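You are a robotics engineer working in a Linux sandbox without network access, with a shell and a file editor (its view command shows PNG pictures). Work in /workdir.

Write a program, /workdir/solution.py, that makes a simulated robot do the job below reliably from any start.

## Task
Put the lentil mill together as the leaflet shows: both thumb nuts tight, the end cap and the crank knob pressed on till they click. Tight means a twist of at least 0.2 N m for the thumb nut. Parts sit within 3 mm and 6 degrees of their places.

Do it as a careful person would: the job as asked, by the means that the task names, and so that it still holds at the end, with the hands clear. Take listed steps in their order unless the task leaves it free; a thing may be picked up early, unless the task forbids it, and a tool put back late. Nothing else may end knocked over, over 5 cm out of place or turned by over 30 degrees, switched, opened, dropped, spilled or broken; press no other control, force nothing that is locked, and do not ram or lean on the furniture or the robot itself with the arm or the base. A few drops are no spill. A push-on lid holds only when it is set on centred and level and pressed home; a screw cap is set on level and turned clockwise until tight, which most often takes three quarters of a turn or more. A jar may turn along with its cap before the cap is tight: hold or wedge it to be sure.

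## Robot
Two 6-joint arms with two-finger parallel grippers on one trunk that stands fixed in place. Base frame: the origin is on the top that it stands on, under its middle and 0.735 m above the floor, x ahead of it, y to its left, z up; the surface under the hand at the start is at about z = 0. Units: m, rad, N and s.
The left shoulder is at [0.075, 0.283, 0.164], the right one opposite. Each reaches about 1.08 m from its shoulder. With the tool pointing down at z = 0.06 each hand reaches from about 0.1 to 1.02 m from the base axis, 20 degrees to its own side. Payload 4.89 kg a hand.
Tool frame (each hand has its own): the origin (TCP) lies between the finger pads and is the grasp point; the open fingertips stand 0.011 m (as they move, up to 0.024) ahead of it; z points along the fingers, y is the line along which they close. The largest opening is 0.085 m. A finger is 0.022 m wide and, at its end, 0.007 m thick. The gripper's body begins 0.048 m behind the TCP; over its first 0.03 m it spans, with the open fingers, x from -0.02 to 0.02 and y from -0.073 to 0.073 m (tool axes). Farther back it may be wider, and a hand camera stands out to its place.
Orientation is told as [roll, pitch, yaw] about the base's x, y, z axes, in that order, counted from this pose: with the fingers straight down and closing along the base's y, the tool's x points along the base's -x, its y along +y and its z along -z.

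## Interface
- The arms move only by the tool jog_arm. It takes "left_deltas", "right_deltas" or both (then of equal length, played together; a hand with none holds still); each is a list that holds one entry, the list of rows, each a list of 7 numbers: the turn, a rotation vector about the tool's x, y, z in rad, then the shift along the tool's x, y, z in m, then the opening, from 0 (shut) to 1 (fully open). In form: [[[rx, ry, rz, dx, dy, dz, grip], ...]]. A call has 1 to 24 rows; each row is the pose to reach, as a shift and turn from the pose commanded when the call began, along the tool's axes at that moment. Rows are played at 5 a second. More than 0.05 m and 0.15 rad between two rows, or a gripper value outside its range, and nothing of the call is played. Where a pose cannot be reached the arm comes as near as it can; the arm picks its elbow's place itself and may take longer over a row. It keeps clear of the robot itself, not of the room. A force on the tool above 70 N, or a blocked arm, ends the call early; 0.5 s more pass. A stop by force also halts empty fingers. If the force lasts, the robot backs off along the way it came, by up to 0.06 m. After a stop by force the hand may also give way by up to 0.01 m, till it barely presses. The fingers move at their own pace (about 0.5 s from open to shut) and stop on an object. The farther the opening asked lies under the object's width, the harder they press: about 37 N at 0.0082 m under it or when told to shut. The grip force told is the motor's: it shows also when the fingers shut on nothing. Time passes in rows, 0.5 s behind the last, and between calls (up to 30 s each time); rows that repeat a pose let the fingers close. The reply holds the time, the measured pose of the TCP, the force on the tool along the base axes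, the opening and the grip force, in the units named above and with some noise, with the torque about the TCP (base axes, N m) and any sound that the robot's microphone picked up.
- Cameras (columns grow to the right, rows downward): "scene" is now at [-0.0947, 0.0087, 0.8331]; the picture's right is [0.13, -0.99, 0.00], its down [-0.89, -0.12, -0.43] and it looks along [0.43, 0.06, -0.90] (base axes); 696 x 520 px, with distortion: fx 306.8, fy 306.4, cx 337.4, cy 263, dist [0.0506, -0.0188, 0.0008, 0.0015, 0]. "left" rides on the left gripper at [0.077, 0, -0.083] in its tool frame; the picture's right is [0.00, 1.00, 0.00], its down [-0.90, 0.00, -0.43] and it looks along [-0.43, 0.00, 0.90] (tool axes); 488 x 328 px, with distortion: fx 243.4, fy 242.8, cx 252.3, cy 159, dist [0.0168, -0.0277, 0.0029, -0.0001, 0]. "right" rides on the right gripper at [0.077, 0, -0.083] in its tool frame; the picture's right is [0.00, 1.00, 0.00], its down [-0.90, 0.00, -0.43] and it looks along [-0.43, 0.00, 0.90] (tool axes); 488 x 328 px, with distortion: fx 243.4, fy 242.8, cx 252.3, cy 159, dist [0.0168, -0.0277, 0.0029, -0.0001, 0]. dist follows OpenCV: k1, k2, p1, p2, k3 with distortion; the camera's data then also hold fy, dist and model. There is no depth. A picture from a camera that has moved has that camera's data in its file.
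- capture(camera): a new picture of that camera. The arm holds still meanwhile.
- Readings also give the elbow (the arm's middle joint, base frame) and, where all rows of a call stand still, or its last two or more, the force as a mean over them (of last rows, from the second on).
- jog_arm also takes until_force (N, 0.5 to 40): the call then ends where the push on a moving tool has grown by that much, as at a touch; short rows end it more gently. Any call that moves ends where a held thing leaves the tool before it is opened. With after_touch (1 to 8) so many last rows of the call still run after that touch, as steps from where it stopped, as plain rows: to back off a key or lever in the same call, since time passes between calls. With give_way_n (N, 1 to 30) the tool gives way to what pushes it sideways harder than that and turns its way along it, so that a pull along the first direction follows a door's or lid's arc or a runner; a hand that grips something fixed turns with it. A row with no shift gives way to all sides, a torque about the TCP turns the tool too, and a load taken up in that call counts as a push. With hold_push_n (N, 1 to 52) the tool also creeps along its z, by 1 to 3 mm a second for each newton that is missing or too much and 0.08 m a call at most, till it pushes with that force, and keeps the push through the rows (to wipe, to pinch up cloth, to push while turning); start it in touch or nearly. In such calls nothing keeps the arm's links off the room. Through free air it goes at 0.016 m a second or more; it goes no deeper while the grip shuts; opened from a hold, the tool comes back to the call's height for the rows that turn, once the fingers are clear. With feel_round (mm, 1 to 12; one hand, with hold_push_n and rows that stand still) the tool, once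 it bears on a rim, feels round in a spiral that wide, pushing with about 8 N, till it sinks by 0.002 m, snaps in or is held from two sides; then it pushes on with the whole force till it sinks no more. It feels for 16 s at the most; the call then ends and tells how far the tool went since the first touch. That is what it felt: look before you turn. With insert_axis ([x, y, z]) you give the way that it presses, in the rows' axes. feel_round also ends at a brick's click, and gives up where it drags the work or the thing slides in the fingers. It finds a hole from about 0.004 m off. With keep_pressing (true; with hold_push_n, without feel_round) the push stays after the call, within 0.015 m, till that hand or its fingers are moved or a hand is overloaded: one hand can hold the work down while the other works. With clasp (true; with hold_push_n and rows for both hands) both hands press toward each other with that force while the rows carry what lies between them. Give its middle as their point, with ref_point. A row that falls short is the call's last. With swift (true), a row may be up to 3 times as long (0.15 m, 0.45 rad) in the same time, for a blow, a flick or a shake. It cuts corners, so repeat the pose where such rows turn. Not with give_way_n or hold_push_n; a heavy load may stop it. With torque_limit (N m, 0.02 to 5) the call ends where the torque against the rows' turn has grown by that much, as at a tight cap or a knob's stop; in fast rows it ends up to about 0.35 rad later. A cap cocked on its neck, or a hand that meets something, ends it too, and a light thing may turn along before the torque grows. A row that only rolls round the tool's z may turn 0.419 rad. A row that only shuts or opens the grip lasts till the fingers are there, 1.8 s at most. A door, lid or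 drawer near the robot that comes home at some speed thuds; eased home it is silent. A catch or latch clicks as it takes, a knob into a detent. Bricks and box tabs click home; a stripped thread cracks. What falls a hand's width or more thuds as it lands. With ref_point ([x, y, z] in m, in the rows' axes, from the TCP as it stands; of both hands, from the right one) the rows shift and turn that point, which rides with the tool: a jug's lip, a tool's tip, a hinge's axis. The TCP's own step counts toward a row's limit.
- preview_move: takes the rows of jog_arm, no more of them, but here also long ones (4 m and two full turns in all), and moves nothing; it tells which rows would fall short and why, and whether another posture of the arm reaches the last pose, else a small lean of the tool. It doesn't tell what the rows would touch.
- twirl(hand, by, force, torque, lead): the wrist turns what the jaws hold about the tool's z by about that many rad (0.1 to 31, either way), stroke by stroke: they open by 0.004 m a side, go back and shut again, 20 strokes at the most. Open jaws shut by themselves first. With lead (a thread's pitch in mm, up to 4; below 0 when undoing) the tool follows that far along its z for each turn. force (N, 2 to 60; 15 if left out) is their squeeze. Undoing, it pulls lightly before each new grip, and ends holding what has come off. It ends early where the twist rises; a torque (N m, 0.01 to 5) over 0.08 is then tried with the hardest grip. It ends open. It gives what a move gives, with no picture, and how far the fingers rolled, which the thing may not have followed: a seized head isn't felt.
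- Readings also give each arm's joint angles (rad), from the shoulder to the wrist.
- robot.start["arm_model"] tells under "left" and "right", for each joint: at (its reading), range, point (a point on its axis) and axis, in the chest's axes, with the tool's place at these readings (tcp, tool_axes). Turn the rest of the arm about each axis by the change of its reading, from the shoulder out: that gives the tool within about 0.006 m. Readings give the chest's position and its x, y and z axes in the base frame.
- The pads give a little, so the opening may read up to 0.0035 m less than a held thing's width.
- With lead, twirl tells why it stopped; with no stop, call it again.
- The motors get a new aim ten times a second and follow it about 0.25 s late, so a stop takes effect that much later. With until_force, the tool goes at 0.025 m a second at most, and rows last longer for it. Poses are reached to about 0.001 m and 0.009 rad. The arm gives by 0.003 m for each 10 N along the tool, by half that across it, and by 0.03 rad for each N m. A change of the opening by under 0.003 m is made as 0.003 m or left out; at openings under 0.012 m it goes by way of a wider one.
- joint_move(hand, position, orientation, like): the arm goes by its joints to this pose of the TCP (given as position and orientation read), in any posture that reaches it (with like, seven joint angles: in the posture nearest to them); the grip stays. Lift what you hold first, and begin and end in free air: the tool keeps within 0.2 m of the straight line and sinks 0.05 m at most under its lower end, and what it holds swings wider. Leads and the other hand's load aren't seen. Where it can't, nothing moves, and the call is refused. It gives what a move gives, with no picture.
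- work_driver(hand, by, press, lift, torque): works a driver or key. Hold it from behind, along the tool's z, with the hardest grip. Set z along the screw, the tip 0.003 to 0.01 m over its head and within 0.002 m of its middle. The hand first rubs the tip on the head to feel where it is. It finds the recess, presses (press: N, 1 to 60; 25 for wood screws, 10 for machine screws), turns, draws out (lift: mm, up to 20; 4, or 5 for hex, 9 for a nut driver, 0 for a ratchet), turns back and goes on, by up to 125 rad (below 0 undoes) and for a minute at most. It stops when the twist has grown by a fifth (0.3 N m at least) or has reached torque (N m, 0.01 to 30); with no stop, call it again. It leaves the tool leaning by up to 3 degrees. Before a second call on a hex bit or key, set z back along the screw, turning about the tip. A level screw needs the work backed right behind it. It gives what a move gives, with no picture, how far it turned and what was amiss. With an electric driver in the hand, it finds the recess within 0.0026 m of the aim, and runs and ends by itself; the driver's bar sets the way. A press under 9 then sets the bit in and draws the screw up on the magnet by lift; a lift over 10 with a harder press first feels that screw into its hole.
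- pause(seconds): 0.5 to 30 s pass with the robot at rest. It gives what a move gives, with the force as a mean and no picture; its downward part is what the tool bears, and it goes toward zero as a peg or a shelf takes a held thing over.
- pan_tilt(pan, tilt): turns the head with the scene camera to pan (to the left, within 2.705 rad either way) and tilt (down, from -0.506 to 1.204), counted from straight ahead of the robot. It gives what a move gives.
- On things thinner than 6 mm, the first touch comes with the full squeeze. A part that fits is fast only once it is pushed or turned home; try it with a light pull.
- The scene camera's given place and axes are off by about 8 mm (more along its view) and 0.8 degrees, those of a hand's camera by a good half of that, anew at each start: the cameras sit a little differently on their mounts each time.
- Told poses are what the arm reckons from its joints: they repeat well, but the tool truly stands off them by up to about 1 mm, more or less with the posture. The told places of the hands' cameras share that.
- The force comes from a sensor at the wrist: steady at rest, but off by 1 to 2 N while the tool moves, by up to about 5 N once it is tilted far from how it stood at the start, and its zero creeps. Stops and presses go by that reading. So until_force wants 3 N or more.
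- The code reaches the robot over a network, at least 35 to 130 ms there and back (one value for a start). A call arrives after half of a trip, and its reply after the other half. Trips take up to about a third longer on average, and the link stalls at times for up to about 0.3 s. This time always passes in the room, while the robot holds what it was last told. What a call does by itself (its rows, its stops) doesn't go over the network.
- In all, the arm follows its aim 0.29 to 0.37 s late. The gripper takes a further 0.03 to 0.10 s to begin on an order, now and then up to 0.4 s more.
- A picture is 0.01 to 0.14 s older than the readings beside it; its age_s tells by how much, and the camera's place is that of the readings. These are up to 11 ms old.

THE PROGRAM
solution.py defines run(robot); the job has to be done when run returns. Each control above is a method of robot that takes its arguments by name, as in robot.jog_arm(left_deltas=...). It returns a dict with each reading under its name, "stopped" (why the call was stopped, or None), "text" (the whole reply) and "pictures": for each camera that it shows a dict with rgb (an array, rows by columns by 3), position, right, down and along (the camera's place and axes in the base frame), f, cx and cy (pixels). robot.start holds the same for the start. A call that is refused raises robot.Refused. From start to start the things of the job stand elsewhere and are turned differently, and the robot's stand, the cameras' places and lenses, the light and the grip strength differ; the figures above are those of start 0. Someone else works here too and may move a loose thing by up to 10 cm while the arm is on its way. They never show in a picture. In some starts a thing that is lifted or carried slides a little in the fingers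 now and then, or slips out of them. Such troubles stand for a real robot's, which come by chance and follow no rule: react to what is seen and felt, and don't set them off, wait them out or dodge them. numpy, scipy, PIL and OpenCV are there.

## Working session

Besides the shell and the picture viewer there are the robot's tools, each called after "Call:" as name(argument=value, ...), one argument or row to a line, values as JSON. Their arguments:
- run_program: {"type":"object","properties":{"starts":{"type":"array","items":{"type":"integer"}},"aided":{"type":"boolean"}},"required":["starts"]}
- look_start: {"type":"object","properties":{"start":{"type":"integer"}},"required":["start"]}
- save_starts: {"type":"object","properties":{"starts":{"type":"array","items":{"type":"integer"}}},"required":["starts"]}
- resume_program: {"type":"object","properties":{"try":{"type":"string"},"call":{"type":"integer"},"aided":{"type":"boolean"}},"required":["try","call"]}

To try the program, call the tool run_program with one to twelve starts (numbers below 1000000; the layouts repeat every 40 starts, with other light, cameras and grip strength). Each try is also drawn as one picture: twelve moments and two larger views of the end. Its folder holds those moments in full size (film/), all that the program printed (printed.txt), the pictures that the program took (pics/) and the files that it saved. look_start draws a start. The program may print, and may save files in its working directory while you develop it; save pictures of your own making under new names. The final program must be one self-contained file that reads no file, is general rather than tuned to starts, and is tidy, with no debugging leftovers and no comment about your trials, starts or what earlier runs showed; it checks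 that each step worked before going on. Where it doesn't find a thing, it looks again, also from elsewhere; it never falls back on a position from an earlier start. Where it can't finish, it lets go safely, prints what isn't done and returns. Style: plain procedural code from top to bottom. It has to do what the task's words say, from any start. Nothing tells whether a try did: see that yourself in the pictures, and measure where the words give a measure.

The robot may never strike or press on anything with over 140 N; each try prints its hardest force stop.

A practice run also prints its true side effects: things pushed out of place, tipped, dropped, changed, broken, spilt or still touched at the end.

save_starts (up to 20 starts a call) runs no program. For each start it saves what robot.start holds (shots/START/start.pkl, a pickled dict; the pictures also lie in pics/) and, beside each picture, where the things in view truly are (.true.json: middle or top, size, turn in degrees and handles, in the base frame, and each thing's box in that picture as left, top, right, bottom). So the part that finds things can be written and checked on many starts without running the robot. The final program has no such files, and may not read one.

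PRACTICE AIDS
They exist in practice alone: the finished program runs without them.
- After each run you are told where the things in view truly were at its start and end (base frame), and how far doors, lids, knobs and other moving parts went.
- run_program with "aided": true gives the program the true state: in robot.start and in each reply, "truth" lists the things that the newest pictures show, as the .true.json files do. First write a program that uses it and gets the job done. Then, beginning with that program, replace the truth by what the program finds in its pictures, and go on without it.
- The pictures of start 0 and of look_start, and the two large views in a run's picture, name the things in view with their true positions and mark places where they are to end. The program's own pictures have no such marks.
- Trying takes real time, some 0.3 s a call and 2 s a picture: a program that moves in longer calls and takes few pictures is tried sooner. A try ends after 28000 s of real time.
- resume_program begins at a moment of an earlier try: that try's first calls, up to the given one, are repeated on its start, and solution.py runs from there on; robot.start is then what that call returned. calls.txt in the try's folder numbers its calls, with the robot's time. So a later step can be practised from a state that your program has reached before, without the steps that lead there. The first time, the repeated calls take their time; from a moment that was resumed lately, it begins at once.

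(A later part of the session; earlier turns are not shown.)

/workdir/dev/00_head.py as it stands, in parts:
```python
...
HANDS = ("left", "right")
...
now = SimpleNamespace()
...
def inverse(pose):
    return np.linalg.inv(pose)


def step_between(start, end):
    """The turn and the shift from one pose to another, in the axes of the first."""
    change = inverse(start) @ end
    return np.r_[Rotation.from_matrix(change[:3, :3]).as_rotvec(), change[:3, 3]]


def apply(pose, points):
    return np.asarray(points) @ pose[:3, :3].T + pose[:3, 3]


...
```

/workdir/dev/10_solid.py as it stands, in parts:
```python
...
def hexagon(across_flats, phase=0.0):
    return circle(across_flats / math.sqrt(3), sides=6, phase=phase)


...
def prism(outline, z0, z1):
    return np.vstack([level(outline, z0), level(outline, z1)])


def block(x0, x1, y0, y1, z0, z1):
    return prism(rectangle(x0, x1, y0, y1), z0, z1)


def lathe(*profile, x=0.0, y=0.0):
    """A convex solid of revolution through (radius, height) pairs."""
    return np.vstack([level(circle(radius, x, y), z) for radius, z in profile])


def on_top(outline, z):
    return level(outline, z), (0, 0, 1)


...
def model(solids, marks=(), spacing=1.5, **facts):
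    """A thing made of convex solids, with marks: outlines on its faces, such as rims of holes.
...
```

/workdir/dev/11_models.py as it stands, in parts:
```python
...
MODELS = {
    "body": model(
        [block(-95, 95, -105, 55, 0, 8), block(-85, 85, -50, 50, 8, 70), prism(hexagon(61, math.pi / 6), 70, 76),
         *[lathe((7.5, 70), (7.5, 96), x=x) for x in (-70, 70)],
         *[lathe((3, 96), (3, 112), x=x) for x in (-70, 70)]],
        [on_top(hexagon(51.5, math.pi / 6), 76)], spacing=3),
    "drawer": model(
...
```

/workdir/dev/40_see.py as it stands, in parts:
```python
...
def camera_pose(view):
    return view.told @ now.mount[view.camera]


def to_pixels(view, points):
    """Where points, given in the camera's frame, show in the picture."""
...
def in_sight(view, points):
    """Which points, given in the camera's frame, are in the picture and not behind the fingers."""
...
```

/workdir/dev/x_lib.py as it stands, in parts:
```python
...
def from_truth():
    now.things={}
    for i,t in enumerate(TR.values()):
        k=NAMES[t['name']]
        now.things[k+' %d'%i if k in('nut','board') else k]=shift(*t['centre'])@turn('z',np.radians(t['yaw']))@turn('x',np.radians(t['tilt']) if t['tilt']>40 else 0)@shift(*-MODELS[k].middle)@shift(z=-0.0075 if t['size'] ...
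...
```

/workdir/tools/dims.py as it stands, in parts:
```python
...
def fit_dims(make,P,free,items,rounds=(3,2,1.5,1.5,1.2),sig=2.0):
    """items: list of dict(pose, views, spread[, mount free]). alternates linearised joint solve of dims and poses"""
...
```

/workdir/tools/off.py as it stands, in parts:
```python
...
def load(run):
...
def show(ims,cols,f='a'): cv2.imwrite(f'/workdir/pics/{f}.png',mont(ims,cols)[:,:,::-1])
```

```bash
cd /workdir && cat tools/off.py tools/dims.py tools/fitbody.py tools/geo.py tools/build.sh dev/x_lib.py dev/x_data.py; ls runs
```

```text
import glob,pickle,sys,time
for f in sorted(glob.glob('/workdir/dev/[0-9]*.py')): exec(compile(open(f).read(),f,'exec'))
exec(open('/workdir/dev/x_lib.py').read())
sys.path.insert(0,'/workdir/tools')
from mont import mont
np.set_printoptions(precision=2,suppress=True,linewidth=170)
def load(run):
    sh=pickle.load(open(f'/workdir/runs/{run}/shots.pkl','rb')); TR.clear()
    now.mount={c:np.eye(4) for c in('left','right','scene')}; now.things={}; now.load={h:None for h in HANDS}
    vs=[]
    for s in sh:
        now.reading=s['reading']; v=make_view(s['cam'],s['pic']); v.tag=s['tag']; v.reading=s['reading']; vs.append(v)
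        for t in s.get('truth') or []:
            if 'size' in t: TR[(t['name'],tuple(t['centre']))]=t
    return vs
def overlay(view,shape,pose,size=300,pad=1.25,both=False,text='',gam=0.6):
    C=inverse(camera_pose(view))@pose
    sh=outline(view,shape,C); px=to_pixels(view,apply(C,shape.points[sh])); al=to_pixels(view,apply(C,shape.corners))
    c=(al.min(0)+al.max(0))/2; r=np.ptp(al,axis=0).max()/2*pad+3; k=size/(2*r)
    M=np.array([[k,0,size/2-k*c[0]],[0,k,size/2-k*c[1]]])
    im=cv2.warpAffine(view.colour,M,(size,size),flags=cv2.INTER_CUBIC)
    im=(255*(np.clip(im,0,255)/255.)**gam).astype('u1')
    for p in px@M[:,:2].T+M[:,2]: cv2.circle(im,(int(p[0]*4),int(p[1]*4)),3,(0,255,0),-1,cv2.LINE_AA,2)
    im=im[::-1,::-1].copy(); cv2.putText(im,text,(2,12),0,0.42,(255,0,255),1)
    return im
def show(ims,cols,f='a'): cv2.imwrite(f'/workdir/pics/{f}.png',mont(ims,cols)[:,:,::-1])
exec(open('/workdir/tools/off.py').read())
def fit_dims(make,P,free,items,rounds=(3,2,1.5,1.5,1.2),sig=2.0):
    """items: list of dict(pose, views, spread[, mount free]). alternates linearised joint solve of dims and poses"""
    for reach in rounds:
        shape=make(**P); rowsJ=[];rowsr=[];W=[]
        pert={k:make(**{**P,k:P[k]+0.02}) for k in free}
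        nx=len(free)+6*len(items)+sum(12 for it in items if it.get('cal'))
        col=len(free); prior=[sig]*len(free)
        for it in items:
            now.mount=it['mount']; it['col']=col; prior+=list(it['spread']); col+=6
            if it.get('cal'): prior+=[0.01]*3+[0.005]*3+[0.01]*3+[0.005]*3; col+=12
            for v in it['views']:
                Ci=inverse(camera_pose(v)); C=Ci@it['pose']; sh=outline(v,shape,C)
                if len(sh)<8: continue
                px,n,L=drawn(v,shape,C,sh); f,cl=find_edges(v,px,n,reach)
                g=lambda C_,pts=shape.points[sh]: ((to_pixels(v,apply(C_,pts))-f)*n).sum(1)
                r=g(C); J=np.zeros((len(r),nx))
                for j,k in enumerate(free):
                    if not hasattr(pert[k],'near'):
                        from scipy.spatial import cKDTree
                        m=pert[k]; _,ii=cKDTree(np.c_[m.points*1000,np.abs(m.tangents)*3]).query(np.c_[shape.points*1000,np.abs(shape.tangents)*3])
                        d=m.points[ii]-shape.points; t=m.tangents[ii]; d-=t*(d*t).sum(1,keepdims=True); d[np.linalg.norm(d,axis=1)>1e-4]=0; m.near=shape.points+d
                    J[:,j]=(g(C,pert[k].near[sh])-r)/0.02
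                for j in range(6):
                    e=np.eye(6)[j]*1e-5
                    J[:,it['col']+j]=(g(Ci@moved(shape,it['pose'],e))-r)/1e-5
                    if it.get('cal'): J[:,it['col']+6+6*HANDS.index(v.camera)+j]=(g(inverse(nudge(e))@C)-r)/1e-5
                rowsJ.append(J);rowsr.append(r);W.append(cl*np.minimum(L,6))
        J=np.vstack(rowsJ)*prior; r=np.concatenate(rowsr); W=np.concatenate(W); x=np.zeros(nx)
        for sc in np.geomspace(reach,max(.4,reach/4),6):
            w=0.5*W/(1+((r+J@x)/sc)**2)**2; N=(J.T*w)@J+np.eye(nx); x=-np.linalg.solve(N,(J.T*w)@r)
        rr=r+J@x; x=x*prior; sd=np.sqrt(np.diag(np.linalg.inv(N)))*prior
        for j,k in enumerate(free): P[k]+=x[j]
        for it in items:
            c=it['col']; it['pose']=moved(shape,it['pose'],x[c:c+6])
            if it.get('cal'):
                for i,h in enumerate(HANDS): it['mount'][h]=it['mount'][h]@nudge(x[c+6+6*i:c+12+6*i])
    print(' '.join(f'{k}={P[k]:.2f}'+(f'(±{sd[j]:.1f})' if sd[j]>0.15 else '') for j,k in enumerate(free)),'| medres %.2f'%np.median(np.abs(rr[W>1])))
    return make(**P)
exec(open('/workdir/tools/dims.py').read())
def body(px=95,py0=105,py1=55,pz=8,bx=85,by0=50,by1=50,bz=70,ho=61,hi=51.5,hz=76,sx=70,pr=7.5,ph=96,sr=3,sz=112,slx=28.5,slz=46,h0=4.5,h1=3.5,hd=10.6):
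    return model([block(-px,px,-py0,py1,0,pz), block(-bx,bx,-by0,by1,pz,bz), prism(hexagon(ho,math.pi/6),bz,hz),
         *[lathe((pr,bz),(pr,ph),x=x) for x in (-sx,sx)], *[lathe((sr,ph),(sr,sz),x=x) for x in (-sx,sx)]],
        [on_top(hexagon(hi,math.pi/6),hz),(np.array([(-slx,-by0,pz),(-slx,-by0,slz),(slx,-by0,slz),(slx,-by0,pz)]),(0,-1,0))],spacing=3)
import inspect
P={k:float(p.default) for k,p in inspect.signature(body).parameters.items()}
items=[]
for run in('009_start2','009_start20'):
    vs=load(run); from_truth(); T=now.things['body']; now.things={}
    V=[v for v in vs if v.tag in('body',)]
    sh=MODELS['body']
    def sight(x): return [(v,sh,inverse(v.told@nudge(x[6+6*HANDS.index(v.camera):][:6]))@moved(sh,T,x[:6])) for v in V]
    x,share,d=fit_edges(sight,[.002,.002,.03,.002,.002,.001]+([.008]*3+[.004]*3)*2,(10,8,8,6,5,4,3,2))
    print(share,x*1000)
    m={h:nudge(x[6+6*i:][:6]) for i,h in enumerate(HANDS)}
    items.append(dict(pose=moved(sh,T,x[:6]),views=V,spread=[1e-5,1e-5,.03,.002,.002,1e-5],mount=m,cal=True,T=T,run=run))
    items[-1]['pose']=shift(*items[-1]['pose'][:2,3])@turn('z',heading(items[-1]['pose']))
sh=fit_dims(body,P,[k for k in P if k not in('h0','h1','hd')],items,rounds=(3,3,2,2,1.5,1.5))
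ims=[]
for it in items:
    now.mount=it['mount']; print((it['pose'][:3,3]-it['T'][:3,3])*1000,[step_between(np.eye(4),it['mount'][h])*1000 for h in HANDS])
    MODELS['body']=sh
    for v in it['views']:
        p,s=refine('body',it['pose'],[v],[1e-5,1e-5,.01,.002,.002,.002],(2,1.5)); print(v.camera[0],((p[:3,3]-it['pose'][:3,3])*1000).round(1),round(s,2),end='; ')
    print()
    ims+=[overlay(v,sh,it['pose'],460,1.0) for v in it['views'][1:8:2]]
show(ims,4)
pickle.dump({it['run']:(it['mount'],it['pose']) for it in items},open('/workdir/tools/mounts.pkl','wb'))
import pickle,sys,numpy as np,cv2
sys.path.insert(0,'/workdir/tools')
from mont import mont
from scipy.spatial.transform import Rotation as Rot
DOWN = np.diag([-1.0, 1.0, -1.0])
def tool_R(rpy): return Rot.from_euler('xyz', rpy).as_matrix() @ DOWN
def proj(p,P):
    C=(P-p['position'])@np.array([p['right'],p['down'],p['along']]).T
    a=C[...,0]/C[...,2]; b=C[...,1]/C[...,2]; r2=np.minimum(a*a+b*b,2.2); k=p['dist']; f=1+k[0]*r2+k[1]*r2*r2
    return p['f']*(a*f+2*k[2]*a*b+k[3]*(r2+2*a*a))+p['cx'], p['fy']*(b*f+k[2]*(r2+2*b*b)+2*k[3]*a*b)+p['cy']
def rect(p,o,U,V,ur,vr,res,grid=10,gam=0.5):
    us=np.arange(*ur,res); vs=np.arange(*vr,res)
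    P=o+(us[None,:,None]*U+vs[:,None,None]*V)/1000
    u,v=proj(p,P); im=cv2.remap(p['rgb'],u.astype('f4'),v.astype('f4'),cv2.INTER_CUBIC)
    im=(255*(im/255.)**gam).astype('u1'); ov=im.copy()
    for a in range(int(np.ceil(ur[0]/grid)*grid),int(ur[1]),grid):
        c=int((a-ur[0])/res); cv2.line(ov,(c,0),(c,9999),(0,255,0))
        if a%(2*grid)==0: cv2.putText(im,str(a),(c-10,10),0,0.35,(255,0,255))
    for a in range(int(np.ceil(vr[0]/grid)*grid),int(vr[1]),grid):
        c=int((a-vr[0])/res); cv2.line(ov,(0,c),(9999,c),(0,255,0))
        if a%(2*grid)==0: cv2.putText(im,str(a),(0,c+3),0,0.35,(255,0,255))
    return cv2.addWeighted(im,0.82,ov,0.18,0)
#!/bin/bash
cd /workdir; cat dev/[0-9]*.py "$@" > solution.py; python3 -m py_compile solution.py
import pickle,time
SH=[]
CAM=shift(0.0766,0,-0.0835)@turn('y',-0.4445)
def snap(cam,tag=''):
    r=record(now.robot.capture(camera=cam))
    SH.append(dict(tag=tag,cam=cam,pic=r['pictures'][cam],truth=r.get('truth'),reading={k:v for k,v in now.reading.items() if k not in('pictures','truth','text','arm_model')}))
    for t in r.get('truth') or []:
        if 'size' in t: TR[(t['name'],tuple(t['centre']))]=t
TR={}
NAMES={'mill body':'body','flour drawer':'drawer','mill spindle':'spindle','grinding cone':'cone','grinding ring':'ring','mill hopper':'hopper','spacer sleeve':'sleeve','mill crank':'crank','thumb nut':'nut','spindle end cap':'cap','wooden crank knob':'knob','lentil mill leaflet':'leaflet','mill parts board':'board'}
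def from_truth():
    now.things={}
    for i,t in enumerate(TR.values()):
        k=NAMES[t['name']]
        now.things[k+' %d'%i if k in('nut','board') else k]=shift(*t['centre'])@turn('z',np.radians(t['yaw']))@turn('x',np.radians(t['tilt']) if t['tilt']>40 else 0)@shift(*-MODELS[k].middle)@shift(z=-0.0075 if t['size'][2]==0.025 else 0)
def view(hand,target,az,tilt,dist):
    return shift(*target)@turn('z',az)@turn('y',-tilt)@DOWN@shift(z=-dist)@inverse(CAM)
def try_view(hand,target,az,tilt,dist,tag):
    for da in (0,0.3,-0.3,0.6,-0.6):
        T=view(hand,target,az+da,tilt,dist)
        if gap_at(hand,T[None])[0]>0.012:
            try: travel(hand,T)
            except Failed as e: print(tag,e); continue
            snap(hand,tag); return True
    return False
def park(h):
    travel(h,mirrored(h,shift(0.42,-0.42,0.33)@DOWN))
import pickle,time
SH=[]
CAM=shift(0.0766,0,-0.0835)@turn('y',-0.4445)
def snap(cam,tag=''):
    r=record(now.robot.capture(camera=cam))
    SH.append(dict(tag=tag,cam=cam,pic=r['pictures'][cam],truth=r.get('truth'),reading={k:v for k,v in now.reading.items() if k not in('pictures','truth','text','arm_model')}))
    for t in r.get('truth') or []:
        if 'size' in t: TR[(t['name'],tuple(t['centre']))]=t
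TR={}
NAMES={'mill body':'body','flour drawer':'drawer','mill spindle':'spindle','grinding cone':'cone','grinding ring':'ring','mill hopper':'hopper','spacer sleeve':'sleeve','mill crank':'crank','thumb nut':'nut','spindle end cap':'cap','wooden crank knob':'knob','lentil mill leaflet':'leaflet','mill parts board':'board'}
def from_truth():
    now.things={}
    for i,t in enumerate(TR.values()):
        k=NAMES[t['name']]
        now.things[k+' %d'%i if k in('nut','board') else k]=shift(*t['centre'])@turn('z',np.radians(t['yaw']))@turn('x',np.radians(t['tilt']) if t['tilt']>40 else 0)@shift(*-MODELS[k].middle)@shift(z=-0.0075 if t['size'][2]==0.025 else 0)
def view(hand,target,az,tilt,dist):
    return shift(*target)@turn('z',az)@turn('y',-tilt)@DOWN@shift(z=-dist)@inverse(CAM)
def try_view(hand,target,az,tilt,dist,tag):
    for da in (0,0.3,-0.3,0.6,-0.6):
        T=view(hand,target,az+da,tilt,dist)
        if gap_at(hand,T[None])[0]>0.012:
            try: travel(hand,T)
            except Failed as e: print(tag,e); continue
            snap(hand,tag); return True
    return False
def park(h):
    travel(h,mirrored(h,shift(0.42,-0.42,0.33)@DOWN))
def run(robot):
    now.robot=robot; now.reading=dict(robot.start); now.opening={h:0.085 for h in HANDS}; now.load={h:None for h in HANDS}
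    for t in robot.start['truth']:
        if 'size' in t: TR[(t['name'],tuple(t['centre']))]=t
    from_truth(); ly=now.things['leaflet'][1,3]; now.back_wall=0.76; now.left_wall=round(ly/0.05)*0.05+0.68
    t0=time.time()
    for h in HANDS: park(h)
    snap('scene','scene')
    for h,ys in (('left',(0.08,0.3,0.52)),('right',(-0.1,-0.34,-0.58))):
        for i,y in enumerate(ys):
            y=min(y,now.left_wall-0.2)
            for x in (0.25,0.43)[::1 if i%2==0 else -1]:
                if not try_view(h,(x,y,0),0,0,0.31,'survey'): print('no survey',h,x,y)
        park(h)
    from_truth()
    b=now.things['body']; c=apply(b,[0,0,0.06])
    for h in HANDS:
        for az,tilt,d in ((0,0.15,0.22),(1.4,0.4,0.2),(-1.4,0.4,0.2),(0,0.7,0.22),(2.6,0.1,0.2),(-2.6,0.1,0.2)):
            if not try_view(h,c,az,tilt,d,'body'): print('no view',h,az)
        for n in list(now.things):
            k=n.split()[0]
            if k in('body','board','leaflet') or (k in('drawer','spindle','cone','ring'))!=(h=='left'): continue
            p=apply(now.things[n],MODELS[k].middle); d=0.14+0.6*MODELS[k].radius; got=0
            for az,tilt in ((0,0.0),(0,0.5),(1.5,0.9),(-1.5,0.9),(2.8,0.5),(-2.8,0.5),(0,1.0)):
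                if got<5: got+=try_view(h,p,az,tilt,d,n)
        park(h)
    print('t',time.time()-t0,time.process_time(),len(SH))
    pickle.dump(SH,open('shots.pkl','wb'))
002_start1
004_start1
005_start1
006_start1
007_start7
008_start7
009_start2
009_start20
010_start14
010_start16
010_start22
010_start24
010_start25
010_start28
010_start34
010_start39
```

View /workdir/start0/pics/000_scene.png

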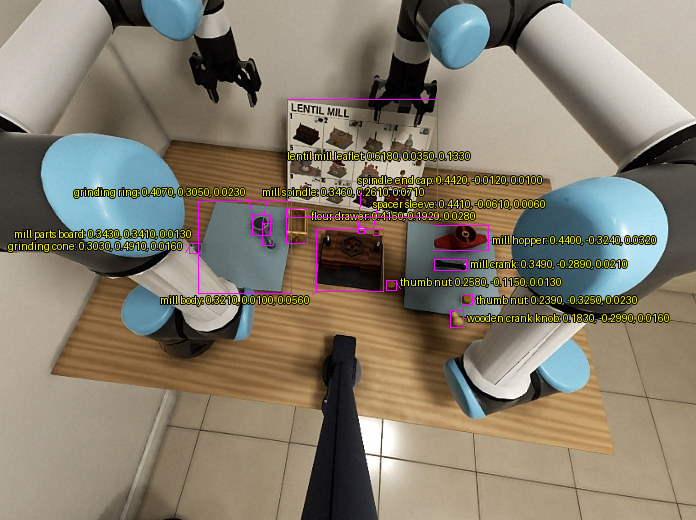

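```bash
cd /workdir && sed -i 's/def body(px=95,py0=105,py1=55,pz=8,bx=85,by0=50,by1=50,bz=70,ho=61,hi=51.5,hz=76,sx=70,pr=7.5,ph=96,sr=3,sz=112,slx=28.5,slz=46/def body(px=95,py0=100,py1=60,pz=6,bx=86,by0=50.7,by1=50.7,bz=68.7,ho=60.6,hi=51.3,hz=77,sx=72,pr=8,ph=94.7,sr=3,sz=111.6,slx=29,slz=52.7/' tools/fitbody.py && sed -i 's/\[block(-95, 95, -105, 55, 0, 8), block(-85, 85, -50, 50, 8, 70), prism(hexagon(61, math.pi \/ 6), 70, 76),/[block(-95, 95, -100, 60, 0, 6), block(-86, 86, -50.5, 50.5, 6, 69), prism(hexagon(60.6, math.pi \/ 6), 69, 77),/; s/lathe((7.5, 70), (7.5, 96), x=x) for x in (-70, 70)/lathe((8, 69), (8, 95), x=x) for x in (-72, 72)/; s/lathe((3, 96), (3, 112), x=x) for x in (-70, 70)/lathe((3, 95), (3, 112), x=x) for x in (-72, 72)/; s/on_top(hexagon(51.5, math.pi \/ 6), 76)/on_top(hexagon(51.3, math.pi \/ 6), 77)/' dev/11_models.py && time python3 tools/fitbody.py
```

```text
0.6581292077995173 [ -1.02  12.24 -13.64   0.14   0.55  -0.11   4.02  -0.07   0.48   4.34  -1.94  -4.58   2.31  -6.26  -4.37   1.37  -0.98   4.33]
0.5931637025023715 [ -2.77   9.86  -3.35   0.13   0.44   0.21   3.48   1.04  11.31  -1.73   1.98  -8.67  -1.43  -3.16 -10.3    0.55  -6.39  -8.89]
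px=96.57(±0.3) py0=101.71(±0.3) py1=58.20(±0.2) pz=5.39(±0.2) bx=85.92(±0.3) by0=50.73(±0.2) by1=50.68(±0.2) bz=68.66 ho=60.56(±0.2) hi=51.32(±0.2) hz=77.03 sx=71.92(±0.2) pr=7.95 ph=94.68(±0.2) sr=3.01 sz=111.63(±0.3) slx=29.01(±0.2) slz=52.72(±0.2) | medres 0.26
[ 0.24  0.28 -0.  ] [array([ 3.82,  1.47, -3.03,  4.06, -1.94, -5.19]), array([  3.9 ,  -5.02, -10.06,   1.04,  -0.66,   3.61])]
l [-0.  -0.2 -0.2] 0.82; l [-0.1 -0.1 -0. ] 0.77; l [-0.  -0.1  0.1] 0.71; l [ 0.1 -0.1 -0.2] 0.71; l [-0.1 -0.5  0.3] 0.8; l [-0.1 -0.3  0.1] 0.76; r [-0.1  0.2 -0.1] 0.83; r [ 0.3  0.2 -0.1] 0.79; r [0.1 0.3 0.3] 0.72; r [ 0.2  0.4 -0.1] 0.65; r [0.  0.2 0.3] 0.73; r [0.1 0.4 0.4] 0.69; 
[0.27 0.38 0.01] [array([ 4.22,  2.88, 10.6 , -2.1 ,  2.08, -9.24]), array([ -0.64,  -2.54, -13.97,   0.4 ,  -6.41,  -9.76])]
l [-0.  -0.2 -0.2] 0.78; l [-0.1 -0.2  0. ] 0.76; l [ 0.  -0.2  0.2] 0.72; l [ 0.1 -0.  -0.2] 0.71; l [ 0.2 -0.4  0.1] 0.79; l [-0.2 -0.3  0.1] 0.72; r [-0.1  0.2 -0. ] 0.72; r [0.1 0.3 0.1] 0.69; r [0.1 1.  0.6] 0.6; r [ 0.   0.4 -0. ] 0.58; r [0.  0.4 0.3] 0.7; r [0.1 0.6 0.2] 0.63; 
real	0m14.699s
user	0m10.679s
sys	0m6.768s
```

View /workdir/pics/a.png

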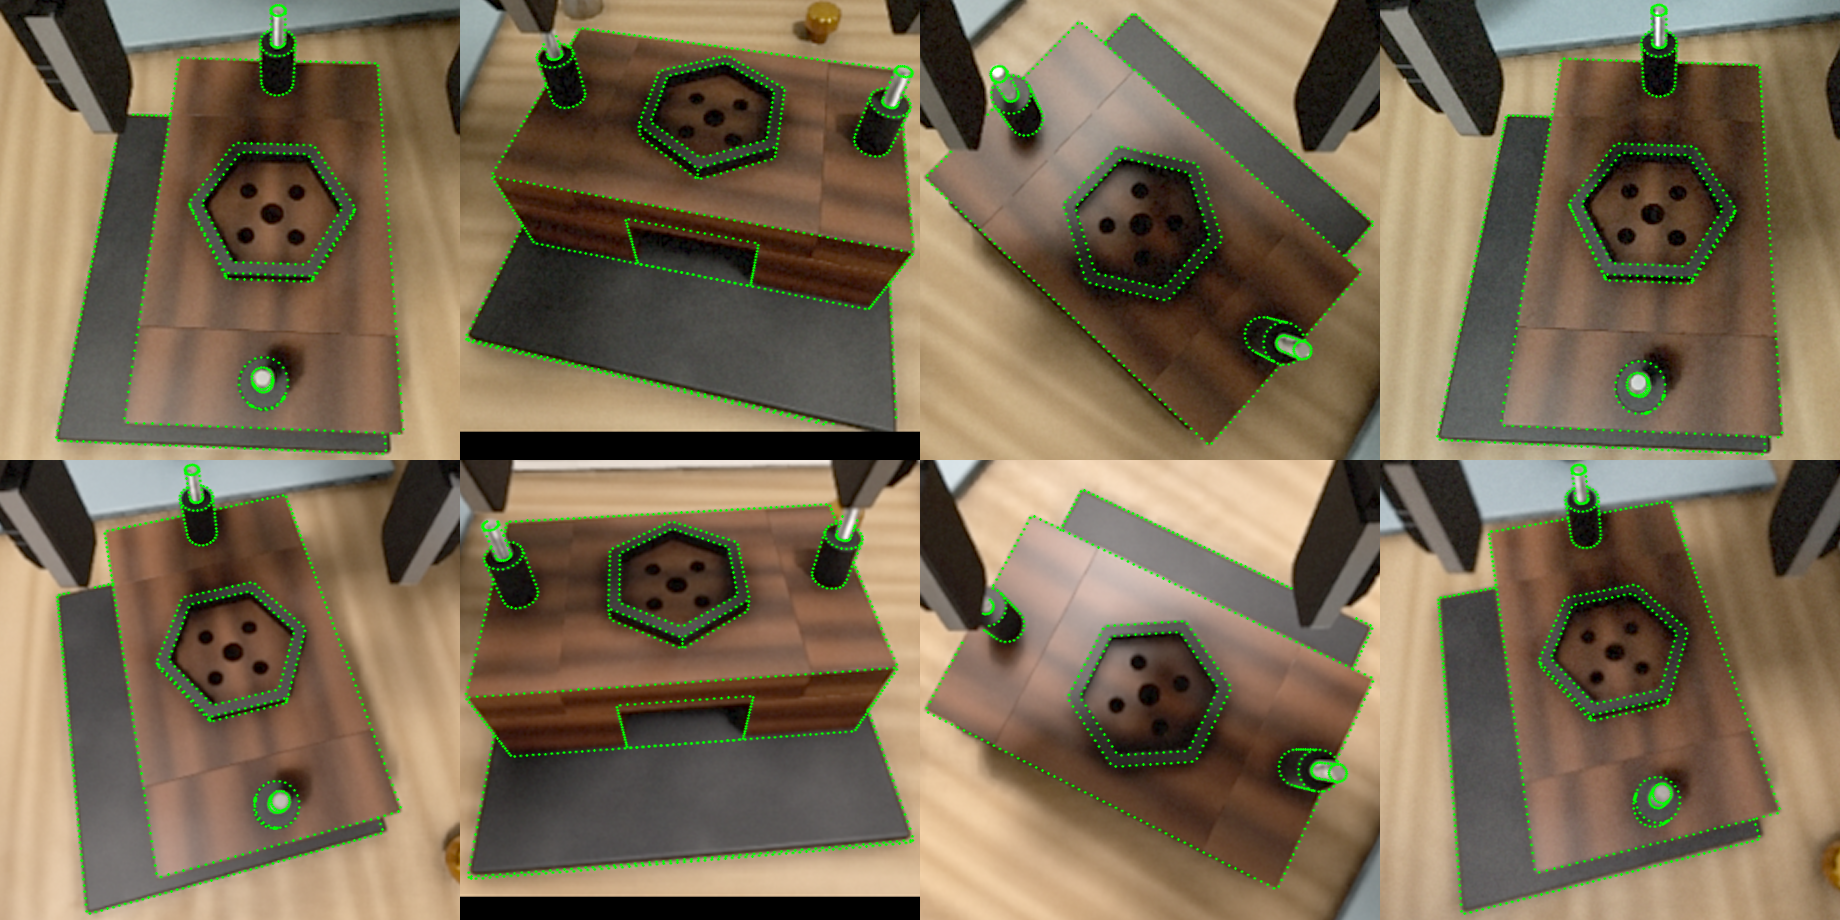

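```bash
cd /workdir && cat > tools/fitbody.py <<'EOF'
exec(open('/workdir/tools/dims.py').read())
def body(px=95,py0=100,py1=60,pz=6,bx=85,by0=50,by1=50,bz=69,ho=60,hi=51,hz=77,sx=71,pr=8,ph=95,sr=3,sz=112,slx=29,slz=52.7,h0=4.3,h1=3.2,hd=10.0):
    return model([block(-px,px,-py0,py1,0,pz), block(-bx,bx,-by0,by1,pz,bz), prism(hexagon(ho,math.pi/6),bz,hz),
         *[lathe((pr,bz),(pr,ph),x=x) for x in (-sx,sx)], *[lathe((sr,ph),(sr,sz),x=x) for x in (-sx,sx)]],
        [on_top(hexagon(hi,math.pi/6),hz),(np.array([(-slx,-by0,pz),(-slx,-by0,slz),(slx,-by0,slz),(slx,-by0,pz)]),(0,-1,0))],spacing=3)
import inspect
P={k:float(p.default) for k,p in inspect.signature(body).parameters.items()}
items=[]
old=pickle.load(open('/workdir/tools/mounts.pkl','rb'))
for run in('009_start2','009_start20'):
    vs=load(run); now.mount,T=old[run]
    V=[]
    for v in vs:
        if v.camera=='scene': continue
        C=inverse(camera_pose(v))@T
        if in_sight(v,apply(C,[[0,0,.07],[.07,0,.1],[-.07,0,.1]])).all(): V.append(v)
    print(run,len(V),[round(np.linalg.norm(v.told[:3,3]-T[:3,3]-[0,0,.06]),2) for v in V])
    items.append(dict(pose=T,views=V,spread=[1e-5,1e-5,.03,.002,.002,1e-5],mount=now.mount,cal=True,T=T,run=run))
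sh=fit_dims(body,P,[k for k in P if k not in('h0','h1','hd')],items,rounds=(4,3,3,2,2,1.5,1.5))
for it in items:
    now.mount=it['mount']; print((it['pose'][:3,3]-it['T'][:3,3])*1000,[step_between(np.eye(4),it['mount'][h])*1000 for h in HANDS])
pickle.dump({it['run']:(it['mount'],it['pose']) for it in items},open('/workdir/tools/mounts2.pkl','wb'))
EOF
time python3 tools/fitbody.py
```

```text
009_start2 12 [np.float64(0.22), np.float64(0.2), np.float64(0.2), np.float64(0.22), np.float64(0.2), np.float64(0.2), np.float64(0.38), np.float64(0.22), np.float64(0.2), np.float64(0.2), np.float64(0.22), np.float64(0.2)]
009_start20 13 [np.float64(0.27), np.float64(0.29), np.float64(0.22), np.float64(0.2), np.float64(0.2), np.float64(0.22), np.float64(0.36), np.float64(0.22), np.float64(0.2), np.float64(0.2), np.float64(0.22), np.float64(0.2), np.float64(0.52)]
px=95.14 py0=100.28 py1=60.54 pz=6.19 bx=84.78 by0=50.04 by1=49.98 bz=68.43 ho=59.73 hi=50.62 hz=76.69 sx=70.93 pr=7.79 ph=94.10 sr=2.97 sz=110.99(±0.2) slx=28.59(±0.2) slz=52.73(±0.2) | medres 0.25
[ 0.07 -0.04  0.  ] [array([ 3.04,  0.83, -3.05,  4.14, -2.1 , -2.22]), array([ 3.51, -4.63, -9.92,  0.9 , -0.71,  6.47])]
[0.1  0.15 0.01] [array([ 2.48,  1.26, 13.69, -1.61,  1.7 , -6.18]), array([ -0.77,  -3.4 , -10.58,   0.59,  -6.39,  -6.65])]
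real	0m18.396s
user	0m8.135s
sys	0m11.558s
```

```bash
cd /workdir && cp tools/mounts2.pkl tools/mounts.pkl && cat > tools/closeups.py <<'EOF'
exec(open('/workdir/tools/dims.py').read())
MO=pickle.load(open('/workdir/tools/mounts.pkl','rb'))
def crop(v,c,r,size=300,gam=0.7):
    p=apply(inverse(camera_pose(v)),c); px=to_pixels(v,p); rr=r*243/p[2]; k=size/(2*rr)
    M=np.array([[k,0,size/2-k*px[0]],[0,k,size/2-k*px[1]]])
    im=cv2.warpAffine(v.colour,M,(size,size),flags=cv2.INTER_CUBIC)
    return (255*(np.clip(im,0,255)/255.)**gam).astype('u1')[::-1,::-1].copy()
if __name__=='__main__':
    ims=[]
    for kind in sys.argv[1:]:
        for run in MO:
            vs=load(run); from_truth(); now.mount=MO[run][0]
            for n,T in now.things.items():
                if n.split()[0]!=kind: continue
                V=[v for v in vs if v.tag.split()[0]==kind and np.linalg.norm(to_pixels(v,apply(inverse(camera_pose(v))@T,MODELS[kind].middle))-v.centre)<40][:5]
                ims+=[crop(v,apply(T,MODELS[kind].middle),MODELS[kind].radius*1.0) for v in V]+[np.zeros((300,300,3),'u1')]*(5-len(V))
    show(ims,5)
EOF
python3 tools/closeups.py drawer spindle
```

```text
(no output)
```

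View /workdir/pics/a.png

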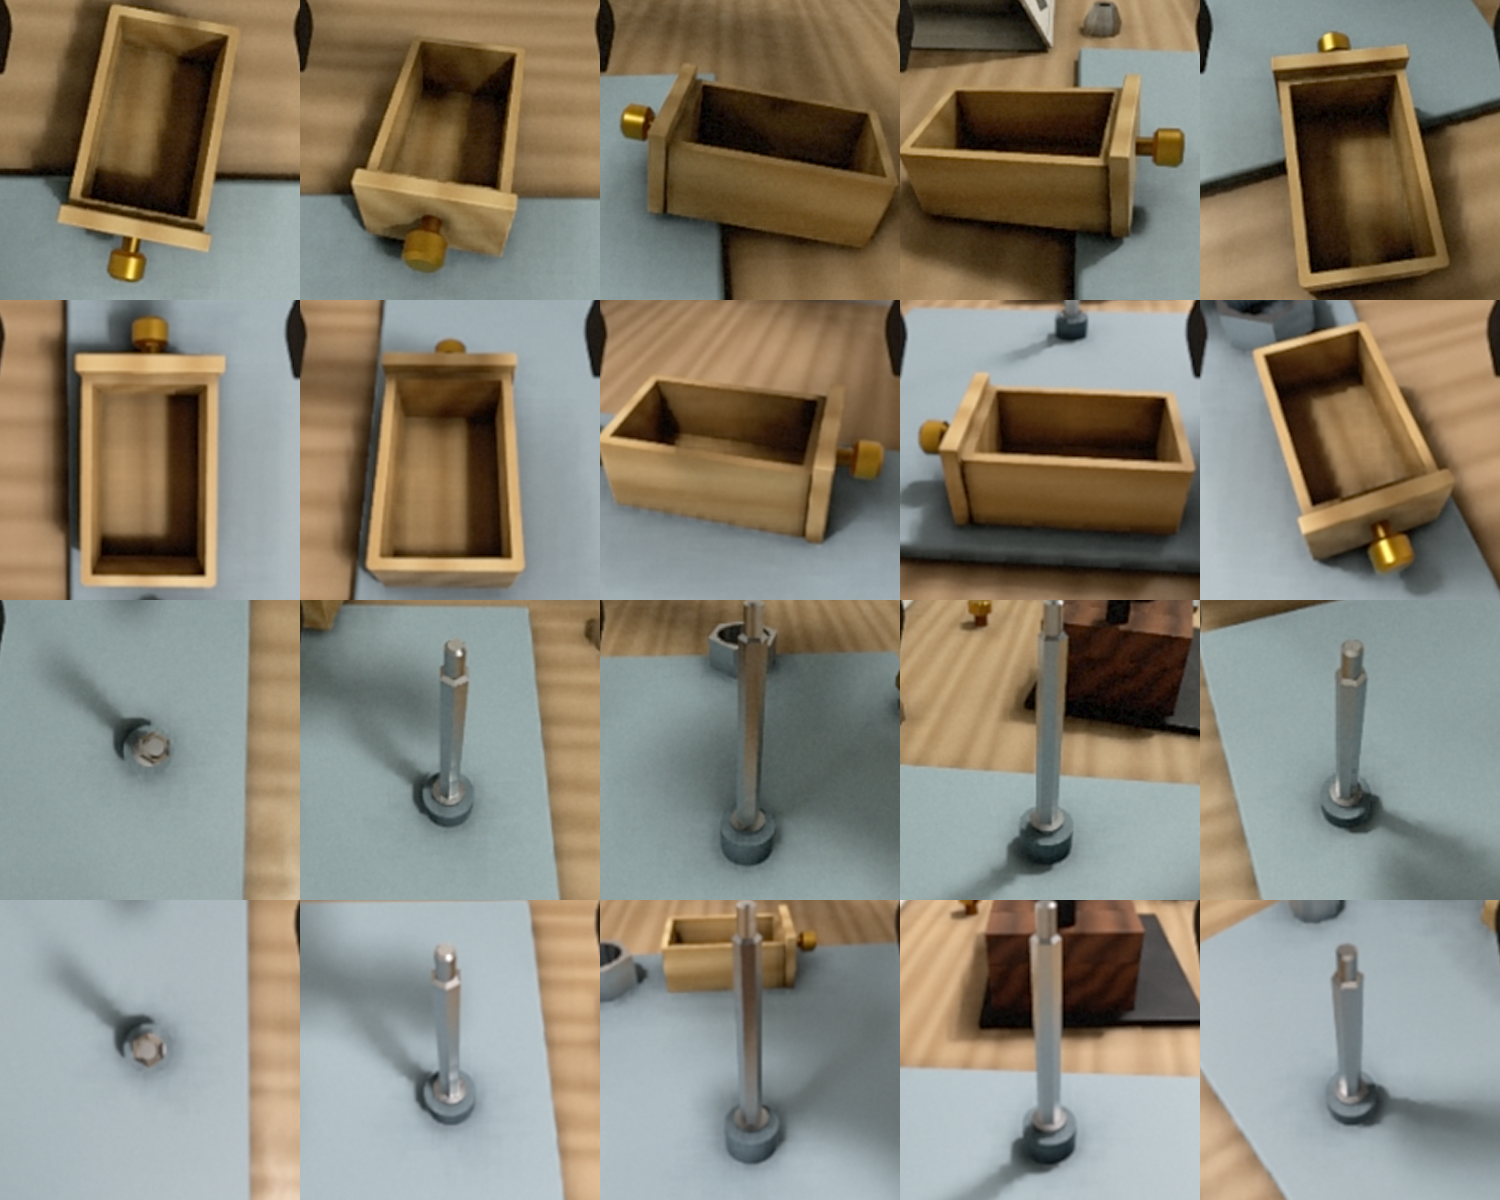

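```bash
cd /workdir && python3 tools/closeups.py cone ring hopper && cp pics/a.png pics/b.png && python3 tools/closeups.py crank knob cap && cp pics/a.png pics/c.png && python3 tools/closeups.py nut sleeve && python3 -c "
import cv2
for f in 'abc':
    im=cv2.imread(f'/workdir/pics/{f}.png'); cv2.imwrite(f'/workdir/pics/{f}.png',cv2.resize(im,None,fx=.7,fy=.7,interpolation=cv2.INTER_AREA))"
```

```text
(no output)
```

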